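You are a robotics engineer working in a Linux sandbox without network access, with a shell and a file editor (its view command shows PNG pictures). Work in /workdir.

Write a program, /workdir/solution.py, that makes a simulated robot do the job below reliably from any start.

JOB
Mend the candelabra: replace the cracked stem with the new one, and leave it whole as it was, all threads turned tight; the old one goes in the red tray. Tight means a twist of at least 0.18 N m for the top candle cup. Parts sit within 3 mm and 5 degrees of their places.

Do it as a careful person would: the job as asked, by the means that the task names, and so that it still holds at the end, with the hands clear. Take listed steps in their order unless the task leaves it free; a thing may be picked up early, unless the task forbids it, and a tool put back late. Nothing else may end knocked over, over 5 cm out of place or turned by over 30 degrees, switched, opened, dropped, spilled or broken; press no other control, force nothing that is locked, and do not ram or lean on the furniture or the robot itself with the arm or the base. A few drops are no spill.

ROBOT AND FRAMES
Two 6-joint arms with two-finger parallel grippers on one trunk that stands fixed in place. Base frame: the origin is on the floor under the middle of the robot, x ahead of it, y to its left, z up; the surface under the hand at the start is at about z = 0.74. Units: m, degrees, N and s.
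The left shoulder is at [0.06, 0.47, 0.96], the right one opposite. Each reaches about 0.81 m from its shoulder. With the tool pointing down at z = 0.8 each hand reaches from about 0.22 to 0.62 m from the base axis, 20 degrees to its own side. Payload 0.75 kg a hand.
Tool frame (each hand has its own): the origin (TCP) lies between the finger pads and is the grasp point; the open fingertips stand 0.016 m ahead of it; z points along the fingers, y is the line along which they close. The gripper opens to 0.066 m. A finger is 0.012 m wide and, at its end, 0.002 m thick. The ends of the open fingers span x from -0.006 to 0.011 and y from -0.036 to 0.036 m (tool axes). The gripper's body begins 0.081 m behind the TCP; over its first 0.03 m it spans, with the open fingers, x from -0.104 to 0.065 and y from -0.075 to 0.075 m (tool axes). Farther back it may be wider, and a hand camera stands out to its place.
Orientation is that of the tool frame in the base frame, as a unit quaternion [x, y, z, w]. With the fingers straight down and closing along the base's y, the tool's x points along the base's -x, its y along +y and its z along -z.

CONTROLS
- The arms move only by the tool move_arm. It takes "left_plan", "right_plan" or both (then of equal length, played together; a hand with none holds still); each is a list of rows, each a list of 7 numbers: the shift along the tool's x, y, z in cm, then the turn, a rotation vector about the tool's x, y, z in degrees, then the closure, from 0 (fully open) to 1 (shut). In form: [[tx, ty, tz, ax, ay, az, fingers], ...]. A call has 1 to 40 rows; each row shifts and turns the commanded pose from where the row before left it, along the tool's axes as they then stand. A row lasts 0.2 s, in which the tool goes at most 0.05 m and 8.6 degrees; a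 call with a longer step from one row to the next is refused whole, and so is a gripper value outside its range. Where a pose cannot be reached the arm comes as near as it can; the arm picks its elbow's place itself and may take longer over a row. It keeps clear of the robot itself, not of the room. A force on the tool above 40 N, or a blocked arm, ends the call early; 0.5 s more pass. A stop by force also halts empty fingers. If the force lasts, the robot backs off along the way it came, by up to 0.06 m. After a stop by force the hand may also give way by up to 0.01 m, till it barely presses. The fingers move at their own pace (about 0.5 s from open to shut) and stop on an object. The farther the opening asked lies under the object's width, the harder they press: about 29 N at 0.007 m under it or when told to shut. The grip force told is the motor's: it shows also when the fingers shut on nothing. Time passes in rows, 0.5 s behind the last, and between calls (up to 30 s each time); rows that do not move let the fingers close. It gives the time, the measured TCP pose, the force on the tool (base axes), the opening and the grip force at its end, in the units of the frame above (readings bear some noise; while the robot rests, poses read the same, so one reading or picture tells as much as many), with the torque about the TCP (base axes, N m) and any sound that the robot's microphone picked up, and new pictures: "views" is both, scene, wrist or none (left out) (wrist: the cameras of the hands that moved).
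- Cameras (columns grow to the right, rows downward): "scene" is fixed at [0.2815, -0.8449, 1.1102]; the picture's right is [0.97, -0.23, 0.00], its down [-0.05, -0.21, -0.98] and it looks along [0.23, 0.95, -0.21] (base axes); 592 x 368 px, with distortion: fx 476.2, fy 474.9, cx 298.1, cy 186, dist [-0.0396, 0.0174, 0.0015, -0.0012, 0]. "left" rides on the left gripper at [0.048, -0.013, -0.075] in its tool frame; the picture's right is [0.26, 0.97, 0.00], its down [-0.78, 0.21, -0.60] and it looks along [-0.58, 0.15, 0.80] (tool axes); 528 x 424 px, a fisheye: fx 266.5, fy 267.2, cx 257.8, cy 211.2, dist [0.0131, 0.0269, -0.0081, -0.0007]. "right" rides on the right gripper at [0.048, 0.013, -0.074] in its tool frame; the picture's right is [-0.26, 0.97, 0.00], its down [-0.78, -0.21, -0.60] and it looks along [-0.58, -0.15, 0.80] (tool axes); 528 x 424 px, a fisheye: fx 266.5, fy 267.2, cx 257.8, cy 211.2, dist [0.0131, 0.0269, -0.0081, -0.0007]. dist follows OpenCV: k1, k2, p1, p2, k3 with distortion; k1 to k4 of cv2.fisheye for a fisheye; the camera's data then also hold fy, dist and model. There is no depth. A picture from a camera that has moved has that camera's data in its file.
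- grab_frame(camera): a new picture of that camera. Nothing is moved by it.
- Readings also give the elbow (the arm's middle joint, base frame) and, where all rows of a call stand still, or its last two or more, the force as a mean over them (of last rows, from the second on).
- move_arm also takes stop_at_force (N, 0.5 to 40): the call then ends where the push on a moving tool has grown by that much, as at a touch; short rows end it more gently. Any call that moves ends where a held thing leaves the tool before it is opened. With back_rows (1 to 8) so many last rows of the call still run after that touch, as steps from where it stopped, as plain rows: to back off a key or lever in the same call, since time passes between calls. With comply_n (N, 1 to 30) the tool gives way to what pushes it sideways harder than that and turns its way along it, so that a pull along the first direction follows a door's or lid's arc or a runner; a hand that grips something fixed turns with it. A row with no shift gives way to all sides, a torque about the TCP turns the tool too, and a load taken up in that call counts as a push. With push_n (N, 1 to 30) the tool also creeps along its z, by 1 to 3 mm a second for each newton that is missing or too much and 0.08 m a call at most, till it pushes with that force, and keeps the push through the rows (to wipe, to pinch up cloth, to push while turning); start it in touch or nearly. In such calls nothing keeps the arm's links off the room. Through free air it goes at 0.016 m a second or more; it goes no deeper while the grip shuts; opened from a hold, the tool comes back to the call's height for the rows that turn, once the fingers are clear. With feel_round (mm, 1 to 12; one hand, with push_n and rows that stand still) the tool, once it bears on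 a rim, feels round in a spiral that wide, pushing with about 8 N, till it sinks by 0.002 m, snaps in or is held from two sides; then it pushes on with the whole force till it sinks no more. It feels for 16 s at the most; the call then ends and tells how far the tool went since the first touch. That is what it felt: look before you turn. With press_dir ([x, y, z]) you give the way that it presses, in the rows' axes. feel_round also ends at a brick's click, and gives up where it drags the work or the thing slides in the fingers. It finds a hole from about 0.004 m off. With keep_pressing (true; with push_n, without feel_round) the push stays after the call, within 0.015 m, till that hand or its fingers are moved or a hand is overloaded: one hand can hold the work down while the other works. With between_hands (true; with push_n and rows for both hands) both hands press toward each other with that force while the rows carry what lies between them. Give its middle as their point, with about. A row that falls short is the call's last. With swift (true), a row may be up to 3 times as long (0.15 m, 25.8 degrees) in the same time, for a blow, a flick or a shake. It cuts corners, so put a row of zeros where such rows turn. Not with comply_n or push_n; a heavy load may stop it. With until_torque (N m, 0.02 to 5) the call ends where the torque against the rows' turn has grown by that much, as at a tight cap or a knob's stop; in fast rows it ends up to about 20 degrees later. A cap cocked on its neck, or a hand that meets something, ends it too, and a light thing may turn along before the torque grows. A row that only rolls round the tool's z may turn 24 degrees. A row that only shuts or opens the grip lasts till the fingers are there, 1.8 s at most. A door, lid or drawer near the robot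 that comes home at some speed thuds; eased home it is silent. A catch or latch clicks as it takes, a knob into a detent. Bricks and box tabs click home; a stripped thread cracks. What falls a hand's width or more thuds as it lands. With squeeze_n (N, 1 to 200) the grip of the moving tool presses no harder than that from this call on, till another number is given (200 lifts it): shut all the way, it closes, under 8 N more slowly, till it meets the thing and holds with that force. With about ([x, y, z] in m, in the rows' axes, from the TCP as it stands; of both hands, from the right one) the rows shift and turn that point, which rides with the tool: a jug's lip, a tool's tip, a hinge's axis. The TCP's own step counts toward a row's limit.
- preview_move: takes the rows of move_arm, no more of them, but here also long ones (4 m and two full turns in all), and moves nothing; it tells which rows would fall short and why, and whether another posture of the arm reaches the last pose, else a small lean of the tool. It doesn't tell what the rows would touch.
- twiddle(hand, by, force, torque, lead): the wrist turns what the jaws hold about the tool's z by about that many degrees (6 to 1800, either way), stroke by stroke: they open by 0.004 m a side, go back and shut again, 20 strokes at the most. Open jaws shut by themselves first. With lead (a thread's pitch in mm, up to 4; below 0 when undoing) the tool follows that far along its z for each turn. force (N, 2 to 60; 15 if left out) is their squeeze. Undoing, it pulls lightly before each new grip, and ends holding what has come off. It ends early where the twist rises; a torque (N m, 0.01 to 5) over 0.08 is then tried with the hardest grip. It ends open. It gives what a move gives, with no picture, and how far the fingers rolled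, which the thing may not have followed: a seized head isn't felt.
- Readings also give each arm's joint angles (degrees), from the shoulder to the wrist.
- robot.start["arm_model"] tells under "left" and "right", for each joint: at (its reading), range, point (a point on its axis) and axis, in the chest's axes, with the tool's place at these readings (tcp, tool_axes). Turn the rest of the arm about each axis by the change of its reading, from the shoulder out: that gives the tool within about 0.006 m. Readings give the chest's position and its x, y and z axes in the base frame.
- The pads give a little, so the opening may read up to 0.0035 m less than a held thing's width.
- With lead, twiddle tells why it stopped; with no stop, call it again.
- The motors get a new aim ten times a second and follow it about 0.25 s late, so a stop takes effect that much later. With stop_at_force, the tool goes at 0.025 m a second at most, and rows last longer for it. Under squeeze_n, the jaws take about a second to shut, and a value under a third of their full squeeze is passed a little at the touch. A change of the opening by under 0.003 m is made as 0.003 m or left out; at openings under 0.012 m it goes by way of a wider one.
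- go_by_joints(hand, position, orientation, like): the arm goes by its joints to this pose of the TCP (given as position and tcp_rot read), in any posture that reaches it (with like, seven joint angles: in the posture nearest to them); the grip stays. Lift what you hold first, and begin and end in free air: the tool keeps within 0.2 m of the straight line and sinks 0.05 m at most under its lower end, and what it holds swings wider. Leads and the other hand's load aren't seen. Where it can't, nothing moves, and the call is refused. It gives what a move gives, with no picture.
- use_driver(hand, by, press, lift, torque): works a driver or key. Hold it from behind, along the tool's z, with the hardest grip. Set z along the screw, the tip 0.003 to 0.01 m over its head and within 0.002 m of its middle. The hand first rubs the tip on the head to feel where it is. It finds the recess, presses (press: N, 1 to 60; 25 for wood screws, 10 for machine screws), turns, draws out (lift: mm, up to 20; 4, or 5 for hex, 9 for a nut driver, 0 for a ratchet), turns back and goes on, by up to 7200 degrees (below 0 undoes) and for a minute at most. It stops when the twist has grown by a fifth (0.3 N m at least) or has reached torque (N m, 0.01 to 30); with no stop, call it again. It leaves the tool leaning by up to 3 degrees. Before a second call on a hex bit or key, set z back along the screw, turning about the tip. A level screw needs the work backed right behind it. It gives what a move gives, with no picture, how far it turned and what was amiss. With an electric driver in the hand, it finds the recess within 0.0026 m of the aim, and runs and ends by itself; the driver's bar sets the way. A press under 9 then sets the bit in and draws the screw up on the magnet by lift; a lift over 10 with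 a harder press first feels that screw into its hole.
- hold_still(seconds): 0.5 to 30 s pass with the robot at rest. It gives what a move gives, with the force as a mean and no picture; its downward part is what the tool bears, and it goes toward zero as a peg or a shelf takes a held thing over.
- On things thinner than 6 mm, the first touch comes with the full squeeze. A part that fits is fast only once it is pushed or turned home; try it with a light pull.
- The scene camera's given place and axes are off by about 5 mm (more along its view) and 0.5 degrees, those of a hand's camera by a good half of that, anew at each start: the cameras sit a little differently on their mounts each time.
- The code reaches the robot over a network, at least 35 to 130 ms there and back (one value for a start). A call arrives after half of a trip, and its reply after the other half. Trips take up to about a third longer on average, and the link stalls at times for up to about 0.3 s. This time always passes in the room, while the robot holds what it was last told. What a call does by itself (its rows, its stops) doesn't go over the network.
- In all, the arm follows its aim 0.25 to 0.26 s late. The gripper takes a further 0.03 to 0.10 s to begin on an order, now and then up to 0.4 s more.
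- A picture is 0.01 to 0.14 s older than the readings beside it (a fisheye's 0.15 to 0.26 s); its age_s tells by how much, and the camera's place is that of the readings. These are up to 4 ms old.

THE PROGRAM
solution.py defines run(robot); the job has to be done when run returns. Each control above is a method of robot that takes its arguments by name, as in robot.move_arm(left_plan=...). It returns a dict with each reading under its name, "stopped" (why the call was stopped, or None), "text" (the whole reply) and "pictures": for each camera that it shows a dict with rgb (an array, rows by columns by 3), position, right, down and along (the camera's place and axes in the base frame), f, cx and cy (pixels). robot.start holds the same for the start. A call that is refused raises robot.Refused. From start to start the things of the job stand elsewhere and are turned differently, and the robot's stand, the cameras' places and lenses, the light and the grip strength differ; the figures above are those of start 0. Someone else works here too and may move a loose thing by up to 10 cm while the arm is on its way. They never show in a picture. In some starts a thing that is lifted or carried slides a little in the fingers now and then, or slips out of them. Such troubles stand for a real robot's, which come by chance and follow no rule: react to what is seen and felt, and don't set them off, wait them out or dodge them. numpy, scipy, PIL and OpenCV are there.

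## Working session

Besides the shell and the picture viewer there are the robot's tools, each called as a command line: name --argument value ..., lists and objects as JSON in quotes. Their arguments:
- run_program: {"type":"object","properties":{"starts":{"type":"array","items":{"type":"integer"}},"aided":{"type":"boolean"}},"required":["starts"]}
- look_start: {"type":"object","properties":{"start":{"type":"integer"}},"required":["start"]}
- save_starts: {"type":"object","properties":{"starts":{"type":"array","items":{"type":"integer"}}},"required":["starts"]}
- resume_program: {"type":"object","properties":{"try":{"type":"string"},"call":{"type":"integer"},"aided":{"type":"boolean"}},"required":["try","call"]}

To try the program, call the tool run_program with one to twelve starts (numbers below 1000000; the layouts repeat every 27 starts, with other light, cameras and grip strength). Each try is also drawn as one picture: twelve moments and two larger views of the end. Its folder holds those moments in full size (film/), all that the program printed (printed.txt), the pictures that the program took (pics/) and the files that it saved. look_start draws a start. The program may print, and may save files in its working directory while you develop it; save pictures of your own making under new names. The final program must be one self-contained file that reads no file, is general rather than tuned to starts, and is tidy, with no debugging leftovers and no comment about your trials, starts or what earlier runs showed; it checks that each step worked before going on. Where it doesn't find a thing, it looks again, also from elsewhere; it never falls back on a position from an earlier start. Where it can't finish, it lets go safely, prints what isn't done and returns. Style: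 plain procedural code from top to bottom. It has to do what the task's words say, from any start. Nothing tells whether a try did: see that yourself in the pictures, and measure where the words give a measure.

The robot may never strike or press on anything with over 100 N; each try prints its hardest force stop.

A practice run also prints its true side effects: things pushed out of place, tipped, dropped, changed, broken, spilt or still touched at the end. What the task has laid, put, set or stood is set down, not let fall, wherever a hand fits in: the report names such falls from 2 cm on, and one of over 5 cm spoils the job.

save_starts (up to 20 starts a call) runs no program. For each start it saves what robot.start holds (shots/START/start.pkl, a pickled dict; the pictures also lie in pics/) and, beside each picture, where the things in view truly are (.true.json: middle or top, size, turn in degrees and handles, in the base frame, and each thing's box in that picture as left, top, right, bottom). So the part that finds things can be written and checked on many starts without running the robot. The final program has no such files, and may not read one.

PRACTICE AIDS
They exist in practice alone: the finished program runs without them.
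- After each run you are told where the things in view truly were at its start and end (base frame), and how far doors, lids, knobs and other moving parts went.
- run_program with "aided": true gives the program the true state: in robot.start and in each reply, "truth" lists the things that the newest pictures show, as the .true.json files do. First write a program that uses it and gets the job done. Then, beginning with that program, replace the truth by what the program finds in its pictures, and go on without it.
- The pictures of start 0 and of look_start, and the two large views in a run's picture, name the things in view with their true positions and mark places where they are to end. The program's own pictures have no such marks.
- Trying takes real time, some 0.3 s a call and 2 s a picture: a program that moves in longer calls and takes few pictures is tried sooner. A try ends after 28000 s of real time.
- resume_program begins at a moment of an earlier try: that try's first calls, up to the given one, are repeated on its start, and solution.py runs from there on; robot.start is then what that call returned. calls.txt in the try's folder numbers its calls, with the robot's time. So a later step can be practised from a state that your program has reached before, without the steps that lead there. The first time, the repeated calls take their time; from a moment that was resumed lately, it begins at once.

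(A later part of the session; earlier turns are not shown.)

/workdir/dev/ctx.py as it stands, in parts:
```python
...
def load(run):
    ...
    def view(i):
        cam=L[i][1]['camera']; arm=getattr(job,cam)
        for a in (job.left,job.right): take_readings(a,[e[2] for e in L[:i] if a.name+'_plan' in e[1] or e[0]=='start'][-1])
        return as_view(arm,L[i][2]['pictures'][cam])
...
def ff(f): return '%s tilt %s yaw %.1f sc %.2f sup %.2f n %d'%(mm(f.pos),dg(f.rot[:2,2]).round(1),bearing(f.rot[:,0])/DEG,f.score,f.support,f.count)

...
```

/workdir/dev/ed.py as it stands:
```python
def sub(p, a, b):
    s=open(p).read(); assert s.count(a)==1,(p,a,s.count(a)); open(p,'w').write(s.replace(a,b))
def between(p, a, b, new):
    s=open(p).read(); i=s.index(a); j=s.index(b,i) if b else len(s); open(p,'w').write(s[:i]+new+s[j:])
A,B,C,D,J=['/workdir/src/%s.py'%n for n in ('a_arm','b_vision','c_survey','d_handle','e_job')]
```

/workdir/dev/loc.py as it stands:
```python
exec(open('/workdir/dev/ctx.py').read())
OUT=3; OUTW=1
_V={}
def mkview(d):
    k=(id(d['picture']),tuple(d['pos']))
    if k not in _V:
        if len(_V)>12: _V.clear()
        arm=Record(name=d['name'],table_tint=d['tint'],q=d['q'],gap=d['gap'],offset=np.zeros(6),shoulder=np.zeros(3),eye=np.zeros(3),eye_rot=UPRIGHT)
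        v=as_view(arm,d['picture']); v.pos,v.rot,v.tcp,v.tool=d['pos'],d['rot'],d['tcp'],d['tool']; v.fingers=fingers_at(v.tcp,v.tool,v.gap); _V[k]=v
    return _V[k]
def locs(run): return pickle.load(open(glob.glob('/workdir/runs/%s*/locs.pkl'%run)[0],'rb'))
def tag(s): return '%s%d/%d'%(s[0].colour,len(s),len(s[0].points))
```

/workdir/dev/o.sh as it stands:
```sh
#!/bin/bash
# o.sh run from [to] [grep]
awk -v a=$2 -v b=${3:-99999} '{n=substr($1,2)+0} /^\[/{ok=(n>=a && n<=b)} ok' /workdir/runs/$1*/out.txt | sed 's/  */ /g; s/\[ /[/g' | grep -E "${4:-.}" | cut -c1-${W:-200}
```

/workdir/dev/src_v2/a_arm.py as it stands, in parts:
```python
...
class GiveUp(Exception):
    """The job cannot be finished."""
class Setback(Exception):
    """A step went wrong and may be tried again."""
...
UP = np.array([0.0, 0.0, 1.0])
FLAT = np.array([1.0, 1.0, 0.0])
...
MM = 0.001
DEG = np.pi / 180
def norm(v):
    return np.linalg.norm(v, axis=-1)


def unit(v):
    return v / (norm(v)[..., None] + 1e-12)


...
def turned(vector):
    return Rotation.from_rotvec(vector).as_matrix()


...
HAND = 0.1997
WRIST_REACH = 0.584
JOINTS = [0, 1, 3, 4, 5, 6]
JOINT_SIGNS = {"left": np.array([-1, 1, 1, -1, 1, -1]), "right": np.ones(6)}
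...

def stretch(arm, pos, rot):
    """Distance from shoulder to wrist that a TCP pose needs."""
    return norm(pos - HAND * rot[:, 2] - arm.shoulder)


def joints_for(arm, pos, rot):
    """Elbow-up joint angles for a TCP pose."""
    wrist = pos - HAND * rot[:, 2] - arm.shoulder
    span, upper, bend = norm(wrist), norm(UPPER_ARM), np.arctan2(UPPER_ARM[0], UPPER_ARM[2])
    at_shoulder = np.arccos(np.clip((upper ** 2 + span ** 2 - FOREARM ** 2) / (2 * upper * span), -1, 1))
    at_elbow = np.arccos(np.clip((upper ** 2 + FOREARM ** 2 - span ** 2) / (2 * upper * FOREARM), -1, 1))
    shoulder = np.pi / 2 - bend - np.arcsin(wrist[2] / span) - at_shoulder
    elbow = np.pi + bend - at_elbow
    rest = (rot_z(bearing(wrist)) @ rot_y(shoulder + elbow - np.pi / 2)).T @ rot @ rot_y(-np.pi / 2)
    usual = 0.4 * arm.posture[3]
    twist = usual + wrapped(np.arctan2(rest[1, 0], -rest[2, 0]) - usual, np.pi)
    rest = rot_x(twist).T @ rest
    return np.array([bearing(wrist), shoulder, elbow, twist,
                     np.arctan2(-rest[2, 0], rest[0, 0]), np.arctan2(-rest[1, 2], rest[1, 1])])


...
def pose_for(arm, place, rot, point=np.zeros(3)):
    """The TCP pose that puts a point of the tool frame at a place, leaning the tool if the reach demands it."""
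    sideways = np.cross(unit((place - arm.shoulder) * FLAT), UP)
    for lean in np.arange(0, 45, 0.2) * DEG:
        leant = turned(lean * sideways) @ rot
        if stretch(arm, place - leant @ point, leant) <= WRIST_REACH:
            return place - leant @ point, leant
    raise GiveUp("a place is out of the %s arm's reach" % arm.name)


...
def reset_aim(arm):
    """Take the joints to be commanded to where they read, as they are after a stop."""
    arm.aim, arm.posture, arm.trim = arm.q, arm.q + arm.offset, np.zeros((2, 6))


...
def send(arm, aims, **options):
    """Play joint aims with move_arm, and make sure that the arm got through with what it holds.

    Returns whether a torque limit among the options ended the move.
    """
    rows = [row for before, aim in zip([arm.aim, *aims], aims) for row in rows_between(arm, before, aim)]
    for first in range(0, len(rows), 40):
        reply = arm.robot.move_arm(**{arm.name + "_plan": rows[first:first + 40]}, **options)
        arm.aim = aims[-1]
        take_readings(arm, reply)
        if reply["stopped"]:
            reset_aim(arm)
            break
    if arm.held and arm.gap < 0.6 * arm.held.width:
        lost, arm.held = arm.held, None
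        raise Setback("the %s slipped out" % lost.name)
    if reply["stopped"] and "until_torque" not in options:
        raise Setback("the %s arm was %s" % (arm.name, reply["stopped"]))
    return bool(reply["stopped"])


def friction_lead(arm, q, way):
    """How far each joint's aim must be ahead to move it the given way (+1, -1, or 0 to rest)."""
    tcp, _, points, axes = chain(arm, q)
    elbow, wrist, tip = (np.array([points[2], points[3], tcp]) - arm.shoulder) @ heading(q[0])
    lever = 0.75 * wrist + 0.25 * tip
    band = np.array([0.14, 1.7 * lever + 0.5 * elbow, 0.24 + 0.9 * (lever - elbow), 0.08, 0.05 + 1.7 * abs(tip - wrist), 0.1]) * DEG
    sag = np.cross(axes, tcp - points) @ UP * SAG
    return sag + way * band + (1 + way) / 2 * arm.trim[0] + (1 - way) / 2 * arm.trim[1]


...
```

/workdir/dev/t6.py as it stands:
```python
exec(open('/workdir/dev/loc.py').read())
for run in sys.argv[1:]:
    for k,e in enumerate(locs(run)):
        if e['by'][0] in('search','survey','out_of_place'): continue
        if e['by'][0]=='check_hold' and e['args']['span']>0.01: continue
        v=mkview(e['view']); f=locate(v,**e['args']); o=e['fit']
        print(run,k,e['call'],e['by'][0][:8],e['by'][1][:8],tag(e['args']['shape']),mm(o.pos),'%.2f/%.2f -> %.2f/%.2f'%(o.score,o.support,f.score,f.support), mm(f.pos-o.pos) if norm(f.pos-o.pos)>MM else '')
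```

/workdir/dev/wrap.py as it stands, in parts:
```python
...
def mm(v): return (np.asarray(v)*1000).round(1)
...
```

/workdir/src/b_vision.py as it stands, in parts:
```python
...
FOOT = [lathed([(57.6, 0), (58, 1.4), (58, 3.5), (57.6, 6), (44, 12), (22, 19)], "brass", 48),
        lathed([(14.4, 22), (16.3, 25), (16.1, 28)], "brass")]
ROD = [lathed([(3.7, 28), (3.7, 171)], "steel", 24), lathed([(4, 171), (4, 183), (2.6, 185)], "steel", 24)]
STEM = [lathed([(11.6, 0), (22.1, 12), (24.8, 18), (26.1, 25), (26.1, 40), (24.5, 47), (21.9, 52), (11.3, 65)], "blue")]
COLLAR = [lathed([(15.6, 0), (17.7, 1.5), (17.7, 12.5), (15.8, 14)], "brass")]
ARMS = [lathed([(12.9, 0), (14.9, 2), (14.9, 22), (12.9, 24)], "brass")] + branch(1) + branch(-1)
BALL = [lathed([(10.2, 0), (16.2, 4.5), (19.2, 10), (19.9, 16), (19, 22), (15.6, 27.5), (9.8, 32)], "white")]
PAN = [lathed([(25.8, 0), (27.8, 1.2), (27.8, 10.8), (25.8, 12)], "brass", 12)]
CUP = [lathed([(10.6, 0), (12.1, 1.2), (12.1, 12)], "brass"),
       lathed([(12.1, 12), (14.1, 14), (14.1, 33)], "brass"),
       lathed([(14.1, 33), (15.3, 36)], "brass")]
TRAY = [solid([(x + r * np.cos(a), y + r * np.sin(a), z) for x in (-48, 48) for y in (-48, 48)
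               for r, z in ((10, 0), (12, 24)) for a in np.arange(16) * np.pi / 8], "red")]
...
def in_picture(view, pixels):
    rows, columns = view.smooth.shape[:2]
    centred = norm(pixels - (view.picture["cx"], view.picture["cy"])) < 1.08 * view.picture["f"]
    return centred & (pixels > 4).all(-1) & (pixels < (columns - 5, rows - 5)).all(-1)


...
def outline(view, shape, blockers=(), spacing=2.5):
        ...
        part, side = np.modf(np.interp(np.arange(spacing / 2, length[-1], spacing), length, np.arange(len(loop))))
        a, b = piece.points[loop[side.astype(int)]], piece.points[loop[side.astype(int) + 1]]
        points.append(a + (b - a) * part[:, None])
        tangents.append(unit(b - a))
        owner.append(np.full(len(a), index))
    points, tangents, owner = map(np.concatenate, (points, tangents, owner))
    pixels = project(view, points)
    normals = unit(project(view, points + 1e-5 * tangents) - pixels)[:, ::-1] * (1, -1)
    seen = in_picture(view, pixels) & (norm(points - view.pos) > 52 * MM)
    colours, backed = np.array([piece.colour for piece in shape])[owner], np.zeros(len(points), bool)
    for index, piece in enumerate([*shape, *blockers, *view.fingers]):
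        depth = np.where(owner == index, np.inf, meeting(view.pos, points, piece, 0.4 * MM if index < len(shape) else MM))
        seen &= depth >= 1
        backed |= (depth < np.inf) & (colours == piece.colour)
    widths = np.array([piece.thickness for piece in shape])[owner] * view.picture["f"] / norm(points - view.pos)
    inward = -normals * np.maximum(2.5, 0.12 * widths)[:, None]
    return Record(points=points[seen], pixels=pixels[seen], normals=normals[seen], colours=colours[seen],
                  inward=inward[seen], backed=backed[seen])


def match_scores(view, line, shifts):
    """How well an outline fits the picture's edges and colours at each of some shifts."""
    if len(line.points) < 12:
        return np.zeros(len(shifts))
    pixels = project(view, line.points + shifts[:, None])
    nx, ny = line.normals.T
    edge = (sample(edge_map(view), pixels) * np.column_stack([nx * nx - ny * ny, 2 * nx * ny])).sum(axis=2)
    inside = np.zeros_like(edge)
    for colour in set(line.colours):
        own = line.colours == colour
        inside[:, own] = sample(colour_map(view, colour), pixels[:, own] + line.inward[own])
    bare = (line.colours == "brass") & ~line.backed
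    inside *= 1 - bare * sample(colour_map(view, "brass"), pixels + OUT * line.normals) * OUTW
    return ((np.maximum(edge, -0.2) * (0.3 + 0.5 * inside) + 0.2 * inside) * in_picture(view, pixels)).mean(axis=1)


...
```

```bash
cd /workdir && python3 - <<'E'
exec(open('dev/ed.py').read())
between('dev/loc.py','def locs','def tag','''def locs(run):
    L=pickle.load(open(glob.glob('/workdir/runs/%s*/locs.pkl'%run)[0],'rb'))
    for e in L:
        for p in [*e['args']['shape'],*e['args']['blockers']]:
            if not hasattr(p,'thickness'): p.thickness=np.ptp(p.points,axis=0).min()
        for s in (STEM,COLLAR,ARMS,BALL,PAN,CUP):
            if tag(s)==tag(e['args']['shape']) or s is STEM and tag(e['args']['shape']).startswith('blue1/'): e['args']['shape']=s
    return L
''')
E
python3 dev/t6.py 016 017 018 019 023 | sed 's/  */ /g'
```

```text
016 71 25 sight reach_fo brass3/108 [441.1 38.9 916.7] 0.69/0.73 -> 0.69/0.73 
016 72 28 sight centre_o brass3/108 [440.7 39.3 916.7] 0.64/0.90 -> 0.68/0.90 
016 73 34 sight centre_o brass3/108 [442.7 37.9 915.6] 0.78/0.68 -> 0.78/0.68 
016 74 42 sight centre_o brass3/108 [442.8 38.1 915.9] 0.66/0.61 -> 0.66/0.61 
016 75 48 sight centre_o brass3/108 [443.6 37.6 917. ] 0.74/0.74 -> 0.72/0.76 [0.3 0. 2. ]
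016 76 54 sight centre_o brass3/108 [444.5 37.5 920.1] 0.70/0.75 -> 0.71/0.75 
016 77 62 sight centre_o brass3/108 [447. 32. 923.1] 0.76/0.76 -> 0.74/0.76 
016 78 68 sight centre_o brass3/108 [448.1 31.6 922.4] 0.75/0.85 -> 0.75/0.85 
016 79 73 sight centre_o brass3/108 [448.5 31.1 922.3] 0.77/0.80 -> 0.76/0.80 
016 80 79 sight centre_o brass3/108 [448.3 31.6 925.2] 0.75/0.83 -> 0.75/0.83 
016 81 88 check_ho set_down brass3/108 [274.6 209.9 811.1] 0.58/0.62 -> 0.58/0.65 [-1.4 1.2 3.2]
016 82 96 sight reach_fo brass1/48 [444.8 32.7 904.5] 0.84/0.96 -> 0.81/0.96 
016 83 99 sight centre_o brass1/48 [444.6 32.9 904.2] 0.86/0.88 -> 0.85/0.88 
016 84 106 check_ho set_down brass1/48 [355. 361.7 812.2] 0.91/1.00 -> 0.92/1.00 
016 85 114 sight reach_fo white1/252 [444.3 32.7 872.6] 0.68/0.91 -> 0.77/0.91 
016 86 117 sight centre_o white1/252 [444.7 32.2 871.1] 0.56/0.91 -> 0.77/0.94 
016 87 124 check_ho set_down white1/252 [292.1 294.3 812.6] 0.62/0.92 -> 0.72/0.92 
016 88 132 sight reach_fo brass17/72 [444.3 28.7 844. ] 0.53/0.49 -> 0.71/0.85 [0.8 2.2 0.8]
016 89 135 sight centre_o brass17/72 [448.1 32. 844.2] 0.59/0.49 -> 0.71/0.75 [-2.1 -1.2 2.3]
016 90 143 sight reach_fo brass17/72 [446.5 33.5 842.1] 0.64/0.56 -> 0.70/0.77 [-1.9 0.1 3.5]
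016 91 146 sight centre_o brass17/72 [447.3 32.2 842.7] 0.53/0.42 -> 0.64/0.79 [-2.7 1.4 2.6]
016 92 153 check_ho set_down brass17/72 [534.3 149.7 813.4] 0.57/0.37 -> 0.68/0.76 [-1.5 2.5 2.7]
016 93 161 sight reach_fo brass1/144 [444.9 32.6 832.8] 0.79/1.00 -> 0.81/1.00 
016 94 164 sight centre_o brass1/144 [445.1 31.9 832.2] 0.78/0.77 -> 0.82/0.75 
016 95 172 check_ho set_down brass1/144 [371.3 253.2 810. ] 0.76/0.89 -> 0.73/0.93 
016 96 180 sight reach_fo blue1/288 [445.1 32.5 766.3] 0.48/0.75 -> 0.62/0.97 
016 97 183 sight centre_o blue1/288 [445.2 32.5 766.6] 0.42/0.60 -> 0.54/0.95 
017 0 4 sight reach_fo blue1/288 [444.8 32.6 766.5] 0.59/0.77 -> 0.63/0.97 
017 1 7 sight centre_o blue1/288 [445.3 32.2 767.5] 0.48/0.63 -> 0.53/0.95 
017 2 14 check_ho set_down blue1/288 [314.4 -64.7 812.1] 0.52/0.69 -> 0.55/0.84 
017 3 23 sight reach_fo blue1/288 [317.8 -68.8 740.1] 0.64/0.68 -> 0.66/0.92 
017 4 26 sight centre_o blue1/288 [315.7 -70.3 740.5] 0.61/0.65 -> 0.63/0.87 
017 5 34 check_ho set_down blue1/288 [ 514.1 -112. 815.7] 0.72/0.68 -> 0.71/0.84 [-1.1 -0.1 -0.4]
017 6 44 sight reach_fo blue1/288 [477.6 286.9 740.1] 0.75/0.88 -> 0.75/0.85 
017 7 47 sight centre_o blue1/288 [476.1 286.3 739.9] 0.72/0.77 -> 0.75/0.88 
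017 8 53 check_ho set_down blue1/288 [314.8 -65.3 812.6] 0.55/0.82 -> 0.59/0.94 
017 9 61 sight reach_fo blue1/288 [316.6 -65.1 739.1] 0.48/0.79 -> 0.49/0.83 [ 0.6 -0.9 0. ]
017 10 64 sight centre_o blue1/288 [316.6 -65.9 739.6] 0.47/0.54 -> 0.48/0.79 
017 11 69 check_ho onto_rod blue1/288 [446.4 31.1 972.7] 0.57/0.71 -> 0.61/0.95 
017 12 69 rod_tip onto_rod brass4/288 [445.3 32.2 738.5] 0.00/0.00 -> 0.00/0.00 
018 0 3 sight reach_fo blue1/288 [477.4 285.9 738.9] 0.74/0.85 -> 0.74/0.85 
018 1 6 sight centre_o blue1/288 [476. 286.3 739.5] 0.71/0.91 -> 0.71/0.91 
018 2 14 check_ho set_down blue1/288 [313.3 -63.1 804.2] 0.58/0.96 -> 0.58/0.96 
018 3 22 sight reach_fo blue1/288 [318.4 -67.3 739.1] 0.50/0.88 -> 0.50/0.88 
018 4 25 sight centre_o blue1/288 [317.9 -67.3 739.1] 0.47/0.81 -> 0.47/0.81 
018 5 31 check_ho onto_rod blue1/288 [443.4 33.2 935.3] 0.62/0.96 -> 0.62/0.96 
018 6 31 rod_tip onto_rod brass4/288 [446.3 32.8 739.2] 0.62/0.95 -> 0.62/0.95 
018 7 34 rod_tip watched_ brass4/288 [446.9 35.9 736.8] 0.57/0.98 -> 0.57/0.98 
018 8 34 watched_ onto_rod blue1/288 [446.1 29.2 934.3] 0.53/0.93 -> 0.53/0.93 
018 9 41 rod_tip watched_ brass4/288 [441.9 29.9 741.7] 0.56/0.97 -> 0.56/0.97 
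018 10 41 watched_ onto_rod blue1/288 [444.7 30.9 916.5] 0.53/1.00 -> 0.53/1.00 
018 11 52 sight reach_fo brass1/144 [369.3 255.7 739.9] 0.83/1.00 -> 0.83/1.00 
018 12 55 sight centre_o brass1/144 [368.8 255.9 738.9] 0.76/0.90 -> 0.76/0.84 
018 13 61 check_ho onto_rod brass1/144 [444.8 32.4 957.5] 0.72/0.88 -> 0.70/0.88 
018 14 61 rod_tip onto_rod brass5/288 [445.1 32.5 739.1] 0.73/0.93 -> 0.73/0.93 
018 15 64 rod_tip watched_ brass5/288 [445.3 32.4 738.8] 0.77/0.96 -> 0.77/0.96 
018 16 64 watched_ onto_rod brass1/144 [444.8 29.5 932.3] 0.64/0.85 -> 0.64/0.85 
018 17 71 rod_tip watched_ brass5/288 [445. 32. 738.2] 0.77/0.99 -> 0.77/0.99 
018 18 71 watched_ onto_rod brass1/144 [444.8 31.3 917. ] 0.63/0.94 -> 0.63/0.94 
018 19 82 sight reach_fo brass17/144 [534.5 151.8 738.2] 0.79/0.88 -> 0.80/0.92 
018 20 85 sight centre_o brass17/144 [534.8 151.7 739.1] 0.79/0.94 -> 0.79/0.94 
018 21 92 check_ho onto_rod brass17/144 [444.8 32.6 956.6] 0.72/0.87 -> 0.67/0.87 
018 22 92 rod_tip onto_rod brass6/288 [444.7 33.6 740.2] 0.65/0.89 -> 0.65/0.89 
018 23 95 rod_tip watched_ brass6/288 [445.2 31.4 738.9] 0.73/0.93 -> 0.73/0.93 
018 24 95 watched_ onto_rod brass17/144 [446.3 30.7 930.7] 0.78/0.80 -> 0.78/0.80 
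018 25 101 rod_tip watched_ brass6/288 [444.9 31.1 737.9] 0.73/0.95 -> 0.73/0.95 
018 26 101 watched_ onto_rod brass17/144 [445. 30.4 917.6] 0.76/0.90 -> 0.76/0.90 
018 27 109 sight reach_fo brass17/144 [445.1 32.3 847.6] 0.72/0.89 -> 0.71/0.89 
018 28 112 sight centre_o brass17/144 [445.8 31.5 846.6] 0.69/0.82 -> 0.68/0.80 
018 29 122 sight reach_fo white1/252 [290.6 294.2 741.7] 0.70/0.99 -> 0.70/0.99 
018 30 125 sight centre_o white1/252 [292.7 292.2 739.6] 0.56/0.68 -> 0.56/0.68 
018 31 133 check_ho onto_rod white1/252 [446.1 31.5 964.3] 0.65/0.83 -> 0.65/0.83 
018 32 133 rod_tip onto_rod brass23/288 [445.1 32.1 736.9] 0.75/0.88 -> 0.75/0.88 
018 33 136 rod_tip watched_ brass23/288 [444.9 32.3 738.3] 0.69/0.85 -> 0.69/0.85 
018 34 136 watched_ onto_rod white1/252 [447.7 27.9 927.7] 0.48/0.88 -> 0.48/0.88 
018 35 141 rod_tip watched_ brass23/288 [444.8 32.4 737.7] 0.68/0.85 -> 0.68/0.85 
018 36 141 watched_ onto_rod white1/252 [444.4 30.9 915.9] 0.45/0.90 -> 0.45/0.90 
018 37 152 sight reach_fo brass1/48 [357.7 358.6 742.6] 0.90/0.99 -> 0.90/0.99 
018 38 155 sight centre_o brass1/48 [357.8 359.1 740.6] 0.85/0.92 -> 0.84/0.97 [-0.8 0.4 0.9]
019 0 4 sight reach_fo brass1/48 [356.5 359.9 742. ] 0.90/1.00 -> 0.90/1.00 
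019 1 7 sight centre_o brass1/48 [357.3 359.1 741.2] 0.85/0.91 -> 0.83/0.91 
019 2 15 check_ho onto_rod brass1/48 [444.5 32.1 959. ] 0.83/0.89 -> 0.74/0.92 
019 3 15 rod_tip onto_rod brass24/288 [445. 32. 738.8] 0.77/0.85 -> 0.76/0.85 
019 4 18 rod_tip watched_ brass24/288 [444. 31. 739.1] 0.67/0.84 -> 0.67/0.84 
019 5 18 watched_ onto_rod brass1/48 [447.7 28.6 926.7] 0.73/0.98 -> 0.73/0.98 
019 6 25 rod_tip watched_ brass24/288 [443.1 30.2 738.3] 0.67/0.84 -> 0.67/0.84 
019 7 25 watched_ onto_rod brass1/48 [443.7 27.3 916.3] 0.62/0.89 -> 0.62/0.89 
019 8 36 sight reach_fo brass3/108 [273.3 212.9 739.3] 0.60/0.65 -> 0.60/0.65 
019 9 39 sight centre_o brass3/108 [273.1 213.7 740.9] 0.74/0.83 -> 0.74/0.83 
019 10 45 check_ho onto_rod brass3/108 [443.4 31.1 974.4] 0.65/0.76 -> 0.64/0.76 
019 11 45 rod_tip onto_rod brass25/288 [444.1 32.6 740.6] 0.76/0.86 -> 0.75/0.86 
019 12 48 rod_tip watched_ brass25/288 [444. 30.7 739.4] 0.63/0.84 -> 0.63/0.84 
019 13 48 watched_ onto_rod brass3/108 [446. 27.7 932. ] 0.78/0.92 -> 0.78/0.92 
019 14 53 rod_tip watched_ brass25/288 [443.5 30.4 739. ] 0.63/0.86 -> 0.63/0.86 
019 15 53 watched_ onto_rod brass3/108 [446.7 27.1 924.1] 0.72/0.97 -> 0.72/0.97 
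019 16 61 rod_tip watched_ brass25/288 [443.2 29.8 738.2] 0.63/0.85 -> 0.63/0.85 
019 17 61 watched_ onto_rod brass3/108 [445. 28.7 920.7] 0.73/0.97 -> 0.73/0.97 
019 18 73 sight centre_o brass3/108 [446.1 29.8 925.3] 0.87/0.94 -> 0.87/0.94 
019 19 80 sight centre_o brass3/108 [446.1 29.8 924. ] 0.85/0.91 -> 0.85/0.91 
019 20 86 sight centre_o brass3/108 [445.7 30. 921.8] 0.84/0.91 -> 0.84/0.91 
019 21 95 sight centre_o brass3/108 [445.1 30.2 921.7] 0.84/0.90 -> 0.84/0.90 
019 22 101 sight centre_o brass3/108 [445.4 29.7 920.4] 0.82/0.91 -> 0.82/0.91 
019 23 107 sight centre_o brass3/108 [445.3 29.3 919.3] 0.85/0.92 -> 0.85/0.92 
019 24 115 sight centre_o brass3/108 [444.5 30.2 918.3] 0.81/0.90 -> 0.81/0.90 
019 25 122 sight centre_o brass3/108 [442.6 30.5 916.5] 0.65/0.82 -> 0.65/0.82 
023 71 27 sight reach_fo brass3/108 [381.3 350.5 907.5] 0.81/0.67 -> 0.79/0.67 
023 72 30 sight centre_o brass3/108 [379.2 351.8 907.6] 0.59/0.41 -> 0.50/0.38 [ 7.5 -2.1 0.1]
023 73 32 sight centre_o brass3/108 [378. 349.4 908. ] 0.65/0.33 -> 0.46/0.38 [ 4.5 -2.2 2.8]
023 74 57 sight centre_o brass3/108 [372.9 350.2 908.2] 0.61/0.51 -> 0.49/0.51 
023 75 63 sight centre_o brass3/108 [372.7 351.3 909.2] 0.62/0.56 -> 0.51/0.51 
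023 76 70 sight centre_o brass3/108 [372.7 352.4 910.8] 0.63/0.56 -> 0.52/0.56 
023 77 75 sight centre_o brass3/108 [372.5 352.9 912.4] 0.60/0.53 -> 0.48/0.53 
023 78 81 sight centre_o brass3/108 [371.7 355.2 912.7] 0.63/0.61 -> 0.52/0.61 
023 79 88 sight centre_o brass3/108 [371.6 355.7 913.9] 0.60/0.58 -> 0.48/0.58 
023 81 97 sight reach_fo brass3/108 [374.4 357.8 912.6] 0.76/0.61 -> 0.79/0.68 [ 6.3 -1.7 -1.2]
023 82 100 sight centre_o brass3/108 [381.7 357.5 911. ] 0.54/0.31 -> 0.40/0.40 [-4.5 -1.9 4.3]
023 83 103 sight centre_o brass3/108 [389.1 358.2 910.4] 0.36/0.25 -> 0.35/0.25 
023 122 128 sight reach_fo brass3/108 [379.1 355.7 913.8] 0.79/0.65 -> 0.76/0.65 
023 123 131 sight centre_o brass3/108 [381.3 357.9 910. ] 0.56/0.40 -> 0.49/0.37 [-2.6 -1.8 7.8]
023 124 134 sight centre_o brass3/108 [389.4 359. 910. ] 0.39/0.24 -> 0.38/0.24 
023 163 159 sight reach_fo brass3/108 [377.3 355.4 916.1] 0.71/0.56 -> 0.65/0.56 
023 164 162 sight centre_o brass3/108 [375.8 357.9 915.1] 0.58/0.50 -> 0.53/0.38 [ 1.3 -2.3 4.3]
023 165 165 sight centre_o brass3/108 [370.4 356.3 915.2] 0.63/0.56 -> 0.51/0.56 
023 166 176 check_ho set_down brass3/108 [399.6 135.6 807.9] 0.42/0.47 -> 0.40/0.51 [ 0.6 -1.3 5.9]
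023 180 186 sight reach_fo brass1/48 [370.4 359. 908.3] 0.90/1.00 -> 0.88/1.00 
023 181 189 sight centre_o brass1/48 [371. 359. 907.8] 0.91/0.93 -> 0.90/0.93 
023 182 196 check_ho set_down brass1/48 [324.7 -20.1 805.4] 0.93/0.90 -> 0.93/0.90 
023 186 206 sight reach_fo white1/252 [371.2 359.2 875.5] 0.82/0.97 -> 0.82/0.97 
023 187 209 sight centre_o white1/252 [371.6 358.9 874.7] 0.78/0.89 -> 0.78/0.89 
023 188 217 check_ho set_down white1/252 [385.8 50.1 808.8] 0.66/0.89 -> 0.66/0.89 
023 242 241 sight reach_fo brass17/144 [372.7 358.6 849.3] 0.70/0.82 -> 0.69/0.82 
023 243 244 sight centre_o brass17/144 [372.8 358.4 849.6] 0.77/0.90 -> 0.77/0.90 
023 244 251 sight reach_fo brass17/144 [372.7 358.5 849.6] 0.77/0.87 -> 0.76/0.87 
023 245 254 sight centre_o brass17/144 [373. 358.5 849.6] 0.77/0.93 -> 0.77/0.93 
023 246 260 check_ho set_down brass17/144 [449.1 206.5 807.8] 0.80/0.93 -> 0.80/0.93 
023 285 284 sight reach_fo brass1/144 [372. 358.8 836.1] 0.82/0.97 -> 0.82/0.97 
023 286 287 sight centre_o brass1/144 [372.6 358.2 835.3] 0.83/0.75 -> 0.82/0.83 [-0.7 0.5 0.9]
023 287 294 check_ho set_down brass1/144 [554.4 243.9 807.5] 0.85/0.89 -> 0.85/0.89 
023 327 318 sight reach_fo blue1/288 [373.6 357.6 768.6] 0.68/0.86 -> 0.68/0.86 
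023 328 321 sight centre_o blue1/288 [371.4 357.6 767.4] 0.57/0.79 -> 0.57/0.79 
023 427 365 sight reach_fo blue1/288 [373.5 356.3 768.4] 0.66/0.83 -> 0.66/0.83 
023 428 368 sight centre_o blue1/288 [372.2 357. 768.5] 0.58/0.80 -> 0.58/0.80 
023 477 398 sight reach_fo blue1/288 [372.7 357.4 768.4] 0.67/0.79 -> 0.67/0.79 
023 478 401 sight centre_o blue1/288 [371.8 357.8 768.9] 0.60/0.77 -> 0.60/0.77 
023 593 445 sight reach_fo blue1/288 [374.2 357.4 768.1] 0.64/0.89 -> 0.64/0.89 
023 594 448 sight centre_o blue1/288 [372.7 357.2 768.6] 0.57/0.87 -> 0.57/0.87 
023 663 492 sight reach_fo blue1/288 [386.8 407.9 740. ] 0.00/0.00 -> 0.00/0.00 
```

```bash
cd /workdir && dev/o.sh 023 0 999 'MISSING|PLAN|Setb|Stopp|TRUTH' | cut -c1-150; python3 - <<'E'
exec(open('/workdir/dev/loc.py').read())
L=locs('023')
last=[e for e in L if e['call']>470 and e['by'][0]=='search']
for e in last: print(e['call'],e['view']['name'][0],mm(e['view']['pos']).round(0),tag(e['args']['shape']),mm(e['args']['pos']),ff(e['fit']))
E
```

```text
[25 43s] PLAN foot [375.9 351.8] relay [315. 165.] [('new ', np.False_, [529, 382]), ('coll', False, [380, 480]), ('arm ', False, [460, 200]), ('ball'
[57 82s] TRUTH piece 375 349 870 y21 t0; ball 375 349 887 y21 t0; pan 375 349 909 y21 t0; cup 375 349 933 y80 t0
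[63 93s] TRUTH foot 374 350 833 y21 t0; collar 374 350 840 y22 t0; piece 374 350 870 y22 t0; ball 374 350 887 y22 t0; pan 374 350 909 y22 t0; cup 374 
[70 106s] TRUTH foot 374 351 833 y23 t0; collar 374 351 840 y23 t0; piece 374 351 870 y23 t0; ball 374 351 887 y23 t0; pan 374 351 909 y23 t0; cup 374
[75 116s] TRUTH foot 373 352 833 y24 t0; collar 374 352 840 y24 t0; piece 374 352 870 y25 t0; ball 374 352 887 y25 t0; pan 373 352 909 y25 t0; cup 373
[81 128s] TRUTH foot 373 353 833 y25 t0; collar 373 353 840 y26 t0; piece 373 353 870 y26 t0; ball 373 353 887 y26 t0; pan 373 353 909 y26 t0; cup 373
[88 140s] TRUTH foot 373 355 833 y27 t0; collar 373 355 840 y27 t0; piece 373 355 870 y28 t0; ball 373 354 887 y27 t0; pan 373 354 909 y27 t0; cup 373
[95 152s] TRUTH foot 372 355 833 y27 t0; collar 372 355 840 y28 t0; piece 372 355 870 y28 t0; ball 372 355 887 y28 t0; pan 372 355 909 y28 t0; cup 372
[95 152s] MISSING []
Setback: the candle cup is not between the fingers.
[110 176s] MISSING []
[124 194s] PLAN foot [374.6 366.7] relay [315. 165.] [('new ', np.False_, [529, 382]), ('coll', False, [560, 250]), ('arm ', False, [460, 205]), ('bal
[126 200s] MISSING []
Setback: the candle cup is not between the fingers.
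[141 224s] MISSING []
[155 241s] PLAN foot [371. 365.6] relay [315. 165.] [('new ', np.False_, [529, 382]), ('coll', False, [560, 250]), ('arm ', False, [460, 205]), ('ball
[157 248s] MISSING []
[176 279s] TRUTH foot 372 356 833 y29 t0; collar 372 356 840 y30 t0; piece 372 356 870 y30 t0; ball 372 356 887 y30 t0; pan 372 356 909 y30 t0; cup 39
[183 294s] TRUTH cup 401 129 758 y-106 t0
[183 294s] MISSING []
[196 314s] TRUTH pan 322 -22 805 y-12 t0
[203 328s] TRUTH pan 325 -27 746 y-14 t0
[203 328s] MISSING []
[217 350s] TRUTH ball 383 48 820 y-3 t0
[224 362s] TRUTH ball 386 45 756 y-3 t0
[224 362s] MISSING ['ball', 'drip pan']
[238 380s] PLAN foot [371.7 371.2] relay [295. 185.] [('new ', np.False_, [529, 382]), ('coll', False, [555, 245]), ('arm ', False, [450, 205]), ('bal
[251 409s] TRUTH collar 372 356 840 y29 t0; piece 372 356 870 y-20 t0
[260 431s] TRUTH piece 448 204 827 y-34 t0; stem 372 356 801 y30 t0
[267 444s] TRUTH piece 451 202 763 y-35 t0
[267 444s] MISSING ['drip pan']
[281 462s] PLAN foot [370.8 358.5] relay [290. 190.] [('new ', np.False_, [529, 382]), ('coll', False, [555, 245]), ('arm ', np.False_, [453, 203]), (
[294 487s] TRUTH collar 553 241 811 y24 t0
[301 499s] TRUTH collar 557 240 747 y24 t0
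[301 499s] MISSING ['drip pan']
[315 517s] PLAN foot [370.9 358.6] relay [295. 185.] [('new ', np.False_, [529, 382]), ('coll', np.False_, [558, 242]), ('arm ', np.False_, [453, 203]
Setback: the fingers did not close on the cracked stem.
[332 547s] TRUTH stem 371 356 801 y29 t0
[332 547s] MISSING ['drip pan']
[346 565s] PLAN foot [370.4 358.5] relay [295. 185.] [('crac', False, [295, 185]), ('new ', np.False_, [529, 382]), ('coll', np.False_, [558, 242]), (
[348 570s] MISSING ['drip pan']
[362 588s] PLAN foot [371.1 358.3] relay [295. 185.] [('crac', False, [295, 185]), ('new ', np.False_, [529, 382]), ('coll', np.False_, [558, 242]), (
Setback: the left arm was stopped in row 1 (left hand): the held thing left the tool; the commanded pose is now the measured one.
[379 619s] TRUTH stem 371 356 801 y34 t0
[379 619s] MISSING []
[393 636s] PLAN foot [370.7 358.7] relay [295. 185.] [('crac', False, [295, 185]), ('new ', np.False_, [529, 382]), ('coll', np.False_, [558, 242]), (
[395 641s] MISSING []
Setback: the fingers did not close on the cracked stem.
[412 671s] TRUTH stem 372 356 801 y28 t0
[412 671s] MISSING ['drip pan']
[426 689s] PLAN foot [371.3 358.9] relay [295. 185.] [('crac', np.True_, [465, 465]), ('new ', np.False_, [529, 382]), ('coll', np.False_, [558, 242])
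[428 694s] MISSING ['cracked stem', 'drip pan']
[442 712s] PLAN foot [370.9 358.6] relay [295. 185.] [('crac', np.True_, [465, 465]), ('new ', np.False_, [529, 382]), ('coll', np.False_, [558, 242])
[448 726s] TRUTH stem 372 356 801 y27 t0
Setback: the fingers did not close on the cracked stem.
[459 745s] TRUTH foot 370 353 833 y30 t0; stem 370 353 801 y13 t0
[459 745s] MISSING []
[487 793s] PLAN foot [370.4 360.9] relay [310. 195.] [('crac', np.True_, [470, 95]), ('new ', np.False_, [529, 382]), ('coll', np.False_, [558, 242]),
[489 801s] MISSING []
Setback: the cracked stem is not where it was.
Stopped: there were too many setbacks. Not done: put the cracked stem in the tray, put on the new stem, put on the collar, put on the arm piece, put o
473 r [ 200. -123. 1121.] brass4/288 [372.7 357.2 740. ] [371.2 357.9 738.7] tilt [-0.1  0. ] yaw -0.3 sc 0.40 sup 0.76 n 114
473 r [ 279. -167. 1040.] brass4/288 [372.7 357.2 740. ] [371.7 360.5 738. ] tilt [-0.1 -0. ] yaw 0.3 sc 0.40 sup 0.79 n 102
473 l [ 151.  268. 1076.] brass4/288 [372.7 357.2 740. ] [375.3 354.1 739.5] tilt [-0.1  0.2] yaw 0.5 sc 0.39 sup 0.76 n 73
473 r [ 200. -123. 1121.] brass4/288 [390. 335. 740.] [370.8 343.  749.6] tilt [ 0.2 -0.1] yaw -0.0 sc 0.31 sup 0.46 n 116
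473 l [ 151.  268. 1076.] brass4/288 [390. 335. 740.] [379.5 352.  733. ] tilt [ 0.  -0.1] yaw -0.5 sc 0.30 sup 0.51 n 73
473 r [ 279. -167. 1040.] brass4/288 [390. 335. 740.] [371.4 354.3 741.5] tilt [0. 0.] yaw 0.2 sc 0.39 sup 0.72 n 102
473 r [ 200. -123. 1121.] brass4/288 [340. 345. 740.] [366.7 350.2 745.5] tilt [-0.1  0.1] yaw 0.1 sc 0.38 sup 0.58 n 116
473 r [ 279. -167. 1040.] brass4/288 [340. 345. 740.] [362.2 352.4 744.7] tilt [-0.1  0. ] yaw -0.3 sc 0.25 sup 0.40 n 105
473 l [ 151.  268. 1076.] brass4/288 [340. 345. 740.] [349.9 344.1 749.9] tilt [-0.1  0.1] yaw 0.2 sc 0.28 sup 0.70 n 58
473 l [ 151.  268. 1076.] brass4/288 [515. 160. 740.] [508.9 154.1 743.4] tilt [ 0.  -0.1] yaw -0.3 sc 0.14 sup 0.27 n 150
473 r [ 279. -167. 1040.] brass4/288 [515. 160. 740.] [534.1 185.4 744.5] tilt [ 0. -0.] yaw -0.3 sc 0.17 sup 0.24 n 141
473 r [ 200. -123. 1121.] brass4/288 [515. 160. 740.] [513.1 167.1 737.7] tilt [-0.1  0. ] yaw -0.0 sc 0.10 sup 0.23 n 127
473 l [ 151.  268. 1076.] brass4/288 [450. 200. 740.] [444.2 201.3 744.7] tilt [ 0. -0.] yaw -0.5 sc 0.12 sup 0.26 n 163
473 r [ 200. -123. 1121.] brass4/288 [450. 200. 740.] [430.9 204.1 734. ] tilt [0.1 0. ] yaw 0.5 sc 0.14 sup 0.27 n 134
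473 r [ 279. -167. 1040.] brass4/288 [450. 200. 740.] [461.2 204.7 730. ] tilt [-0.  0.] yaw 0.0 sc 0.14 sup 0.27 n 123
473 r [ 200. -123. 1121.] brass4/288 [340. -25. 740.] [329.5 -16.5 736.9] tilt [-0.  0.] yaw -0.1 sc 0.07 sup 0.13 n 169
473 l [ 151.  268. 1076.] brass4/288 [340. -25. 740.] [325.5  -6.3 745.8] tilt [-0.1 -0. ] yaw -0.2 sc 0.16 sup 0.23 n 141
473 r [ 341. -305. 1110.] brass4/288 [340. -25. 740.] [338.3 -38.5 748. ] tilt [0. 0.] yaw 0.2 sc 0.09 sup 0.17 n 84
487 r [ 304. -136. 1079.] brass4/288 [372.7 357.2 740. ] [371.2 357.1 740.7] tilt [ 0.1 -0. ] yaw -0.1 sc 0.38 sup 0.77 n 122
487 r [ 215.  -88. 1161.] brass4/288 [372.7 357.2 740. ] [371.5 358.7 736.8] tilt [-0.2  0. ] yaw -0.3 sc 0.41 sup 0.81 n 115
487 r [ 376. -287. 1148.] brass4/288 [372.7 357.2 740. ] [370.4 360.9 739.7] tilt [0. 0.] yaw -0.0 sc 0.76 sup 0.93 n 15
487 r [ 304. -136. 1079.] brass4/288 [400. 340. 740.] [393.7 365.2 725.9] tilt [0. 0.] yaw 0.5 sc 0.21 sup 0.36 n 117
487 r [ 215.  -88. 1161.] brass4/288 [400. 340. 740.] [387.6 344.3 729.8] tilt [-0.  0.] yaw -0.1 sc 0.18 sup 0.27 n 116
487 r [ 376. -287. 1148.] brass4/288 [400. 340. 740.] [382.1 342.  740.7] tilt [ 0. -0.] yaw 0.2 sc 0.19 sup 0.19 n 22
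487 r [ 304. -136. 1079.] brass4/288 [340. 350. 740.] [342.4 343.9 731.1] tilt [-0. -0.] yaw 0.1 sc 0.16 sup 0.22 n 124
487 r [ 215.  -88. 1161.] brass4/288 [340. 350. 740.] [363.2 355.8 740.2] tilt [-0.  0.] yaw -0.0 sc 0.24 sup 0.38 n 115
487 r [ 376. -287. 1148.] brass4/288 [340. 350. 740.] [340. 350. 740.] tilt [0. 0.] yaw 0.0 sc 0.00 sup 0.00 n 0
487 r [ 304. -136. 1079.] brass4/288 [515. 165. 740.] [533.8 186.2 737.6] tilt [0. 0.] yaw 0.2 sc 0.11 sup 0.24 n 143
487 r [ 215.  -88. 1161.] brass4/288 [515. 165. 740.] [517.8 157.4 737.8] tilt [ 0.1 -0. ] yaw 0.0 sc 0.10 sup 0.28 n 129
487 r [ 376. -287. 1148.] brass4/288 [515. 165. 740.] [497.7 174.1 729.6] tilt [0.1 0. ] yaw 0.4 sc 0.14 sup 0.22 n 116
487 r [ 304. -136. 1079.] brass4/288 [450. 200. 740.] [455.1 185.8 737.1] tilt [-0.  0.] yaw -0.3 sc 0.12 sup 0.31 n 151
487 r [ 215.  -88. 1161.] brass4/288 [450. 200. 740.] [432.4 214.  743.6] tilt [ 0. -0.] yaw -0.2 sc 0.09 sup 0.20 n 132
487 r [ 376. -287. 1148.] brass4/288 [450. 200. 740.] [466.7 196.7 731.2] tilt [-0.  0.] yaw -0.3 sc 0.13 sup 0.18 n 111
487 r [ 304. -136. 1079.] brass4/288 [395. 310. 740.] [391.3 320.3 735.3] tilt [-0.  0.] yaw 0.2 sc 0.17 sup 0.23 n 128
487 r [ 215.  -88. 1161.] brass4/288 [395. 310. 740.] [381.6 328.  744.2] tilt [0. 0.] yaw -0.2 sc 0.18 sup 0.29 n 120
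487 r [ 376. -287. 1148.] brass4/288 [395. 310. 740.] [403.4 306.2 740.5] tilt [ 0. -0.] yaw -0.1 sc 0.14 sup 0.22 n 53
487 r [ 279. -167. 1040.] blue1/288 [370.4 360.9 768. ] [373.2 369.  763. ] tilt [0. 0.] yaw -0.3 sc 0.59 sup 0.82 n 34
487 r [ 200. -123. 1121.] blue1/288 [370.4 360.9 768. ] [372.2 362.3 763.7] tilt [-0.  0.] yaw 0.2 sc 0.63 sup 0.94 n 33
487 l [ 151.  268. 1076.] blue1/288 [370.4 360.9 768. ] [368.9 358.7 767.8] tilt [-0.  0.] yaw -0.0 sc 0.43 sup 0.42 n 16
487 r [ 279. -167. 1040.] blue1/288 [400. 435. 740.] [382.5 440.3 734.9] tilt [0. 0.] yaw 0.1 sc 0.57 sup 0.50 n 30
487 r [ 200. -123. 1121.] blue1/288 [400. 435. 740.] [399.5 433.2 729.4] tilt [ 0. -0.] yaw 0.1 sc 0.41 sup 0.34 n 29
487 r [ 341. -305. 1110.] blue1/288 [400. 435. 740.] [400. 435. 740.] tilt [0. 0.] yaw 0.0 sc 0.00 sup 0.00 n 0
487 l [ 151.  268. 1076.] blue1/288 [545. 415. 740.] [549.1 393.2 731.6] tilt [ 0. -0.] yaw -0.0 sc 0.24 sup 0.48 n 38
487 r [ 200. -123. 1121.] blue1/288 [545. 415. 740.] [537.1 398.9 731.6] tilt [-0.  0.] yaw -0.3 sc 0.61 sup 0.96 n 28
487 l [ 308.  284. 1129.] blue1/288 [545. 415. 740.] [540.3 392.6 730.8] tilt [-0.  0.] yaw 0.2 sc 0.32 sup 0.22 n 25
487 r [ 200. -123. 1121.] blue1/288 [395. 485. 740.] [378.6 481.1 730.2] tilt [-0.  0.] yaw -0.1 sc 0.06 sup 0.39 n 28
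487 r [ 279. -167. 1040.] blue1/288 [395. 485. 740.] [395.1 485.1 726.5] tilt [ 0. -0.] yaw 0.1 sc 0.37 sup 0.48 n 29
487 l [ 151.  268. 1076.] blue1/288 [395. 485. 740.] [395. 485. 740.] tilt [0. 0.] yaw 0.0 sc 0.00 sup 0.00 n 0
487 l [ 151.  268. 1076.] blue1/288 [545. 445. 740.] [543.3 440.  728.5] tilt [-0.  0.] yaw 0.2 sc 0.12 sup 0.59 n 27
487 r [ 200. -123. 1121.] blue1/288 [545. 445. 740.] [558.5 436.4 731.9] tilt [-0.  0.] yaw 0.1 sc 0.16 sup 0.40 n 27
487 l [ 308.  284. 1129.] blue1/288 [545. 445. 740.] [551.  429.3 734.8] tilt [0. 0.] yaw 0.0 sc 0.07 sup 0.31 n 27
487 r [ 279. -167. 1040.] blue1/288 [370. 430. 740.] [382.5 422.4 744.1] tilt [-0.  0.] yaw 0.0 sc 0.57 sup 0.61 n 31
487 r [ 200. -123. 1121.] blue1/288 [370. 430. 740.] [386.8 407.9 736.7] tilt [ 0. -0.] yaw -0.3 sc 0.67 sup 0.60 n 30
487 l [ 151.  268. 1076.] blue1/288 [370. 430. 740.] [370. 430. 740.] tilt [0. 0.] yaw 0.0 sc 0.00 sup 0.00 n 0
```

```bash
cd /workdir && python3 - <<'E'
exec(open('dev/ed.py').read())
# arm
sub(A,"WRIST_REACH = 0.584\n","WRIST_NEAREST, WRIST_FARTHEST = 0.13, 0.584\n")
between(A,"def stretch(","def joints_for(","")
between(A,"    sideways = np.cross(unit((place - arm.shoulder) * FLAT), UP)","    raise GiveUp(\"a place",'''    outward = unit((place - arm.shoulder) * FLAT)
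    for lean in np.arange(0, 45, 0.2) * DEG * np.sign((place - arm.shoulder) @ outward - 0.45):
        leant = turned(lean * np.cross(outward, UP)) @ rot
        wrist = place - leant @ (point + HAND * UP) - arm.shoulder
        if wrist @ outward >= WRIST_NEAREST and norm(wrist) <= WRIST_FARTHEST:
            return place - leant @ point, leant
''')
between(A,"        if reply[\"stopped\"]:\n            reset_aim","def friction_lead",'''        stop = reply["stopped"] or "short of its goal" * ("out of reach" in reply["text"])
        if stop:
            reset_aim(arm)
            break
    if arm.held and (arm.gap < 0.6 * arm.held.width or "left the tool" in stop):
        lost, arm.held = arm.held, None
        raise Setback("the %s slipped out" % lost.name)
    if stop and "torque" not in stop:
        raise Setback("the %s arm was %s" % (arm.name, stop))
    return bool(stop)


''')
# vision
sub(B,"pixels + OUT * line.normals) * OUTW","pixels + 3 * line.normals)")
sub(B,'''    widths = np.array([piece.thickness for piece in shape])[owner] * view.picture["f"] / norm(points - view.pos)
''','')
sub(B,'''    seen = in_picture(view, pixels) & (norm(points - view.pos) > 52 * MM)
''','''    widths = np.array([piece.thickness for piece in shape])[owner] * view.picture["f"] / norm(points - view.pos)
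    seen = in_picture(view, pixels) & (norm(points - view.pos) > 52 * MM) & (widths > 5)
''')
E
grep -n "stretch(" src/*.py dev/t2.py; python3 - <<'E'
exec(open('/workdir/dev/ctx.py').read())
for n,s in dict(FOOT=FOOT,ROD=ROD,CUP=CUP,PAN=PAN,ARMS=ARMS[:9],TRAY=TRAY,COLLAR=COLLAR).items(): print(n,[mm(p.thickness) for p in s])
E
```

```text
FOOT [np.float64(19.0), np.float64(6.0)]
ROD [np.float64(7.4), np.float64(8.0)]
CUP [np.float64(12.0), np.float64(21.0), np.float64(3.0)]
PAN [np.float64(12.0)]
ARMS [np.float64(24.0), np.float64(2.1), np.float64(20.7), np.float64(3.7), np.float64(8.0), np.float64(8.0), np.float64(8.0), np.float64(8.0), np.float64(8.0)]
TRAY [np.float64(24.0)]
COLLAR [np.float64(14.0)]
```

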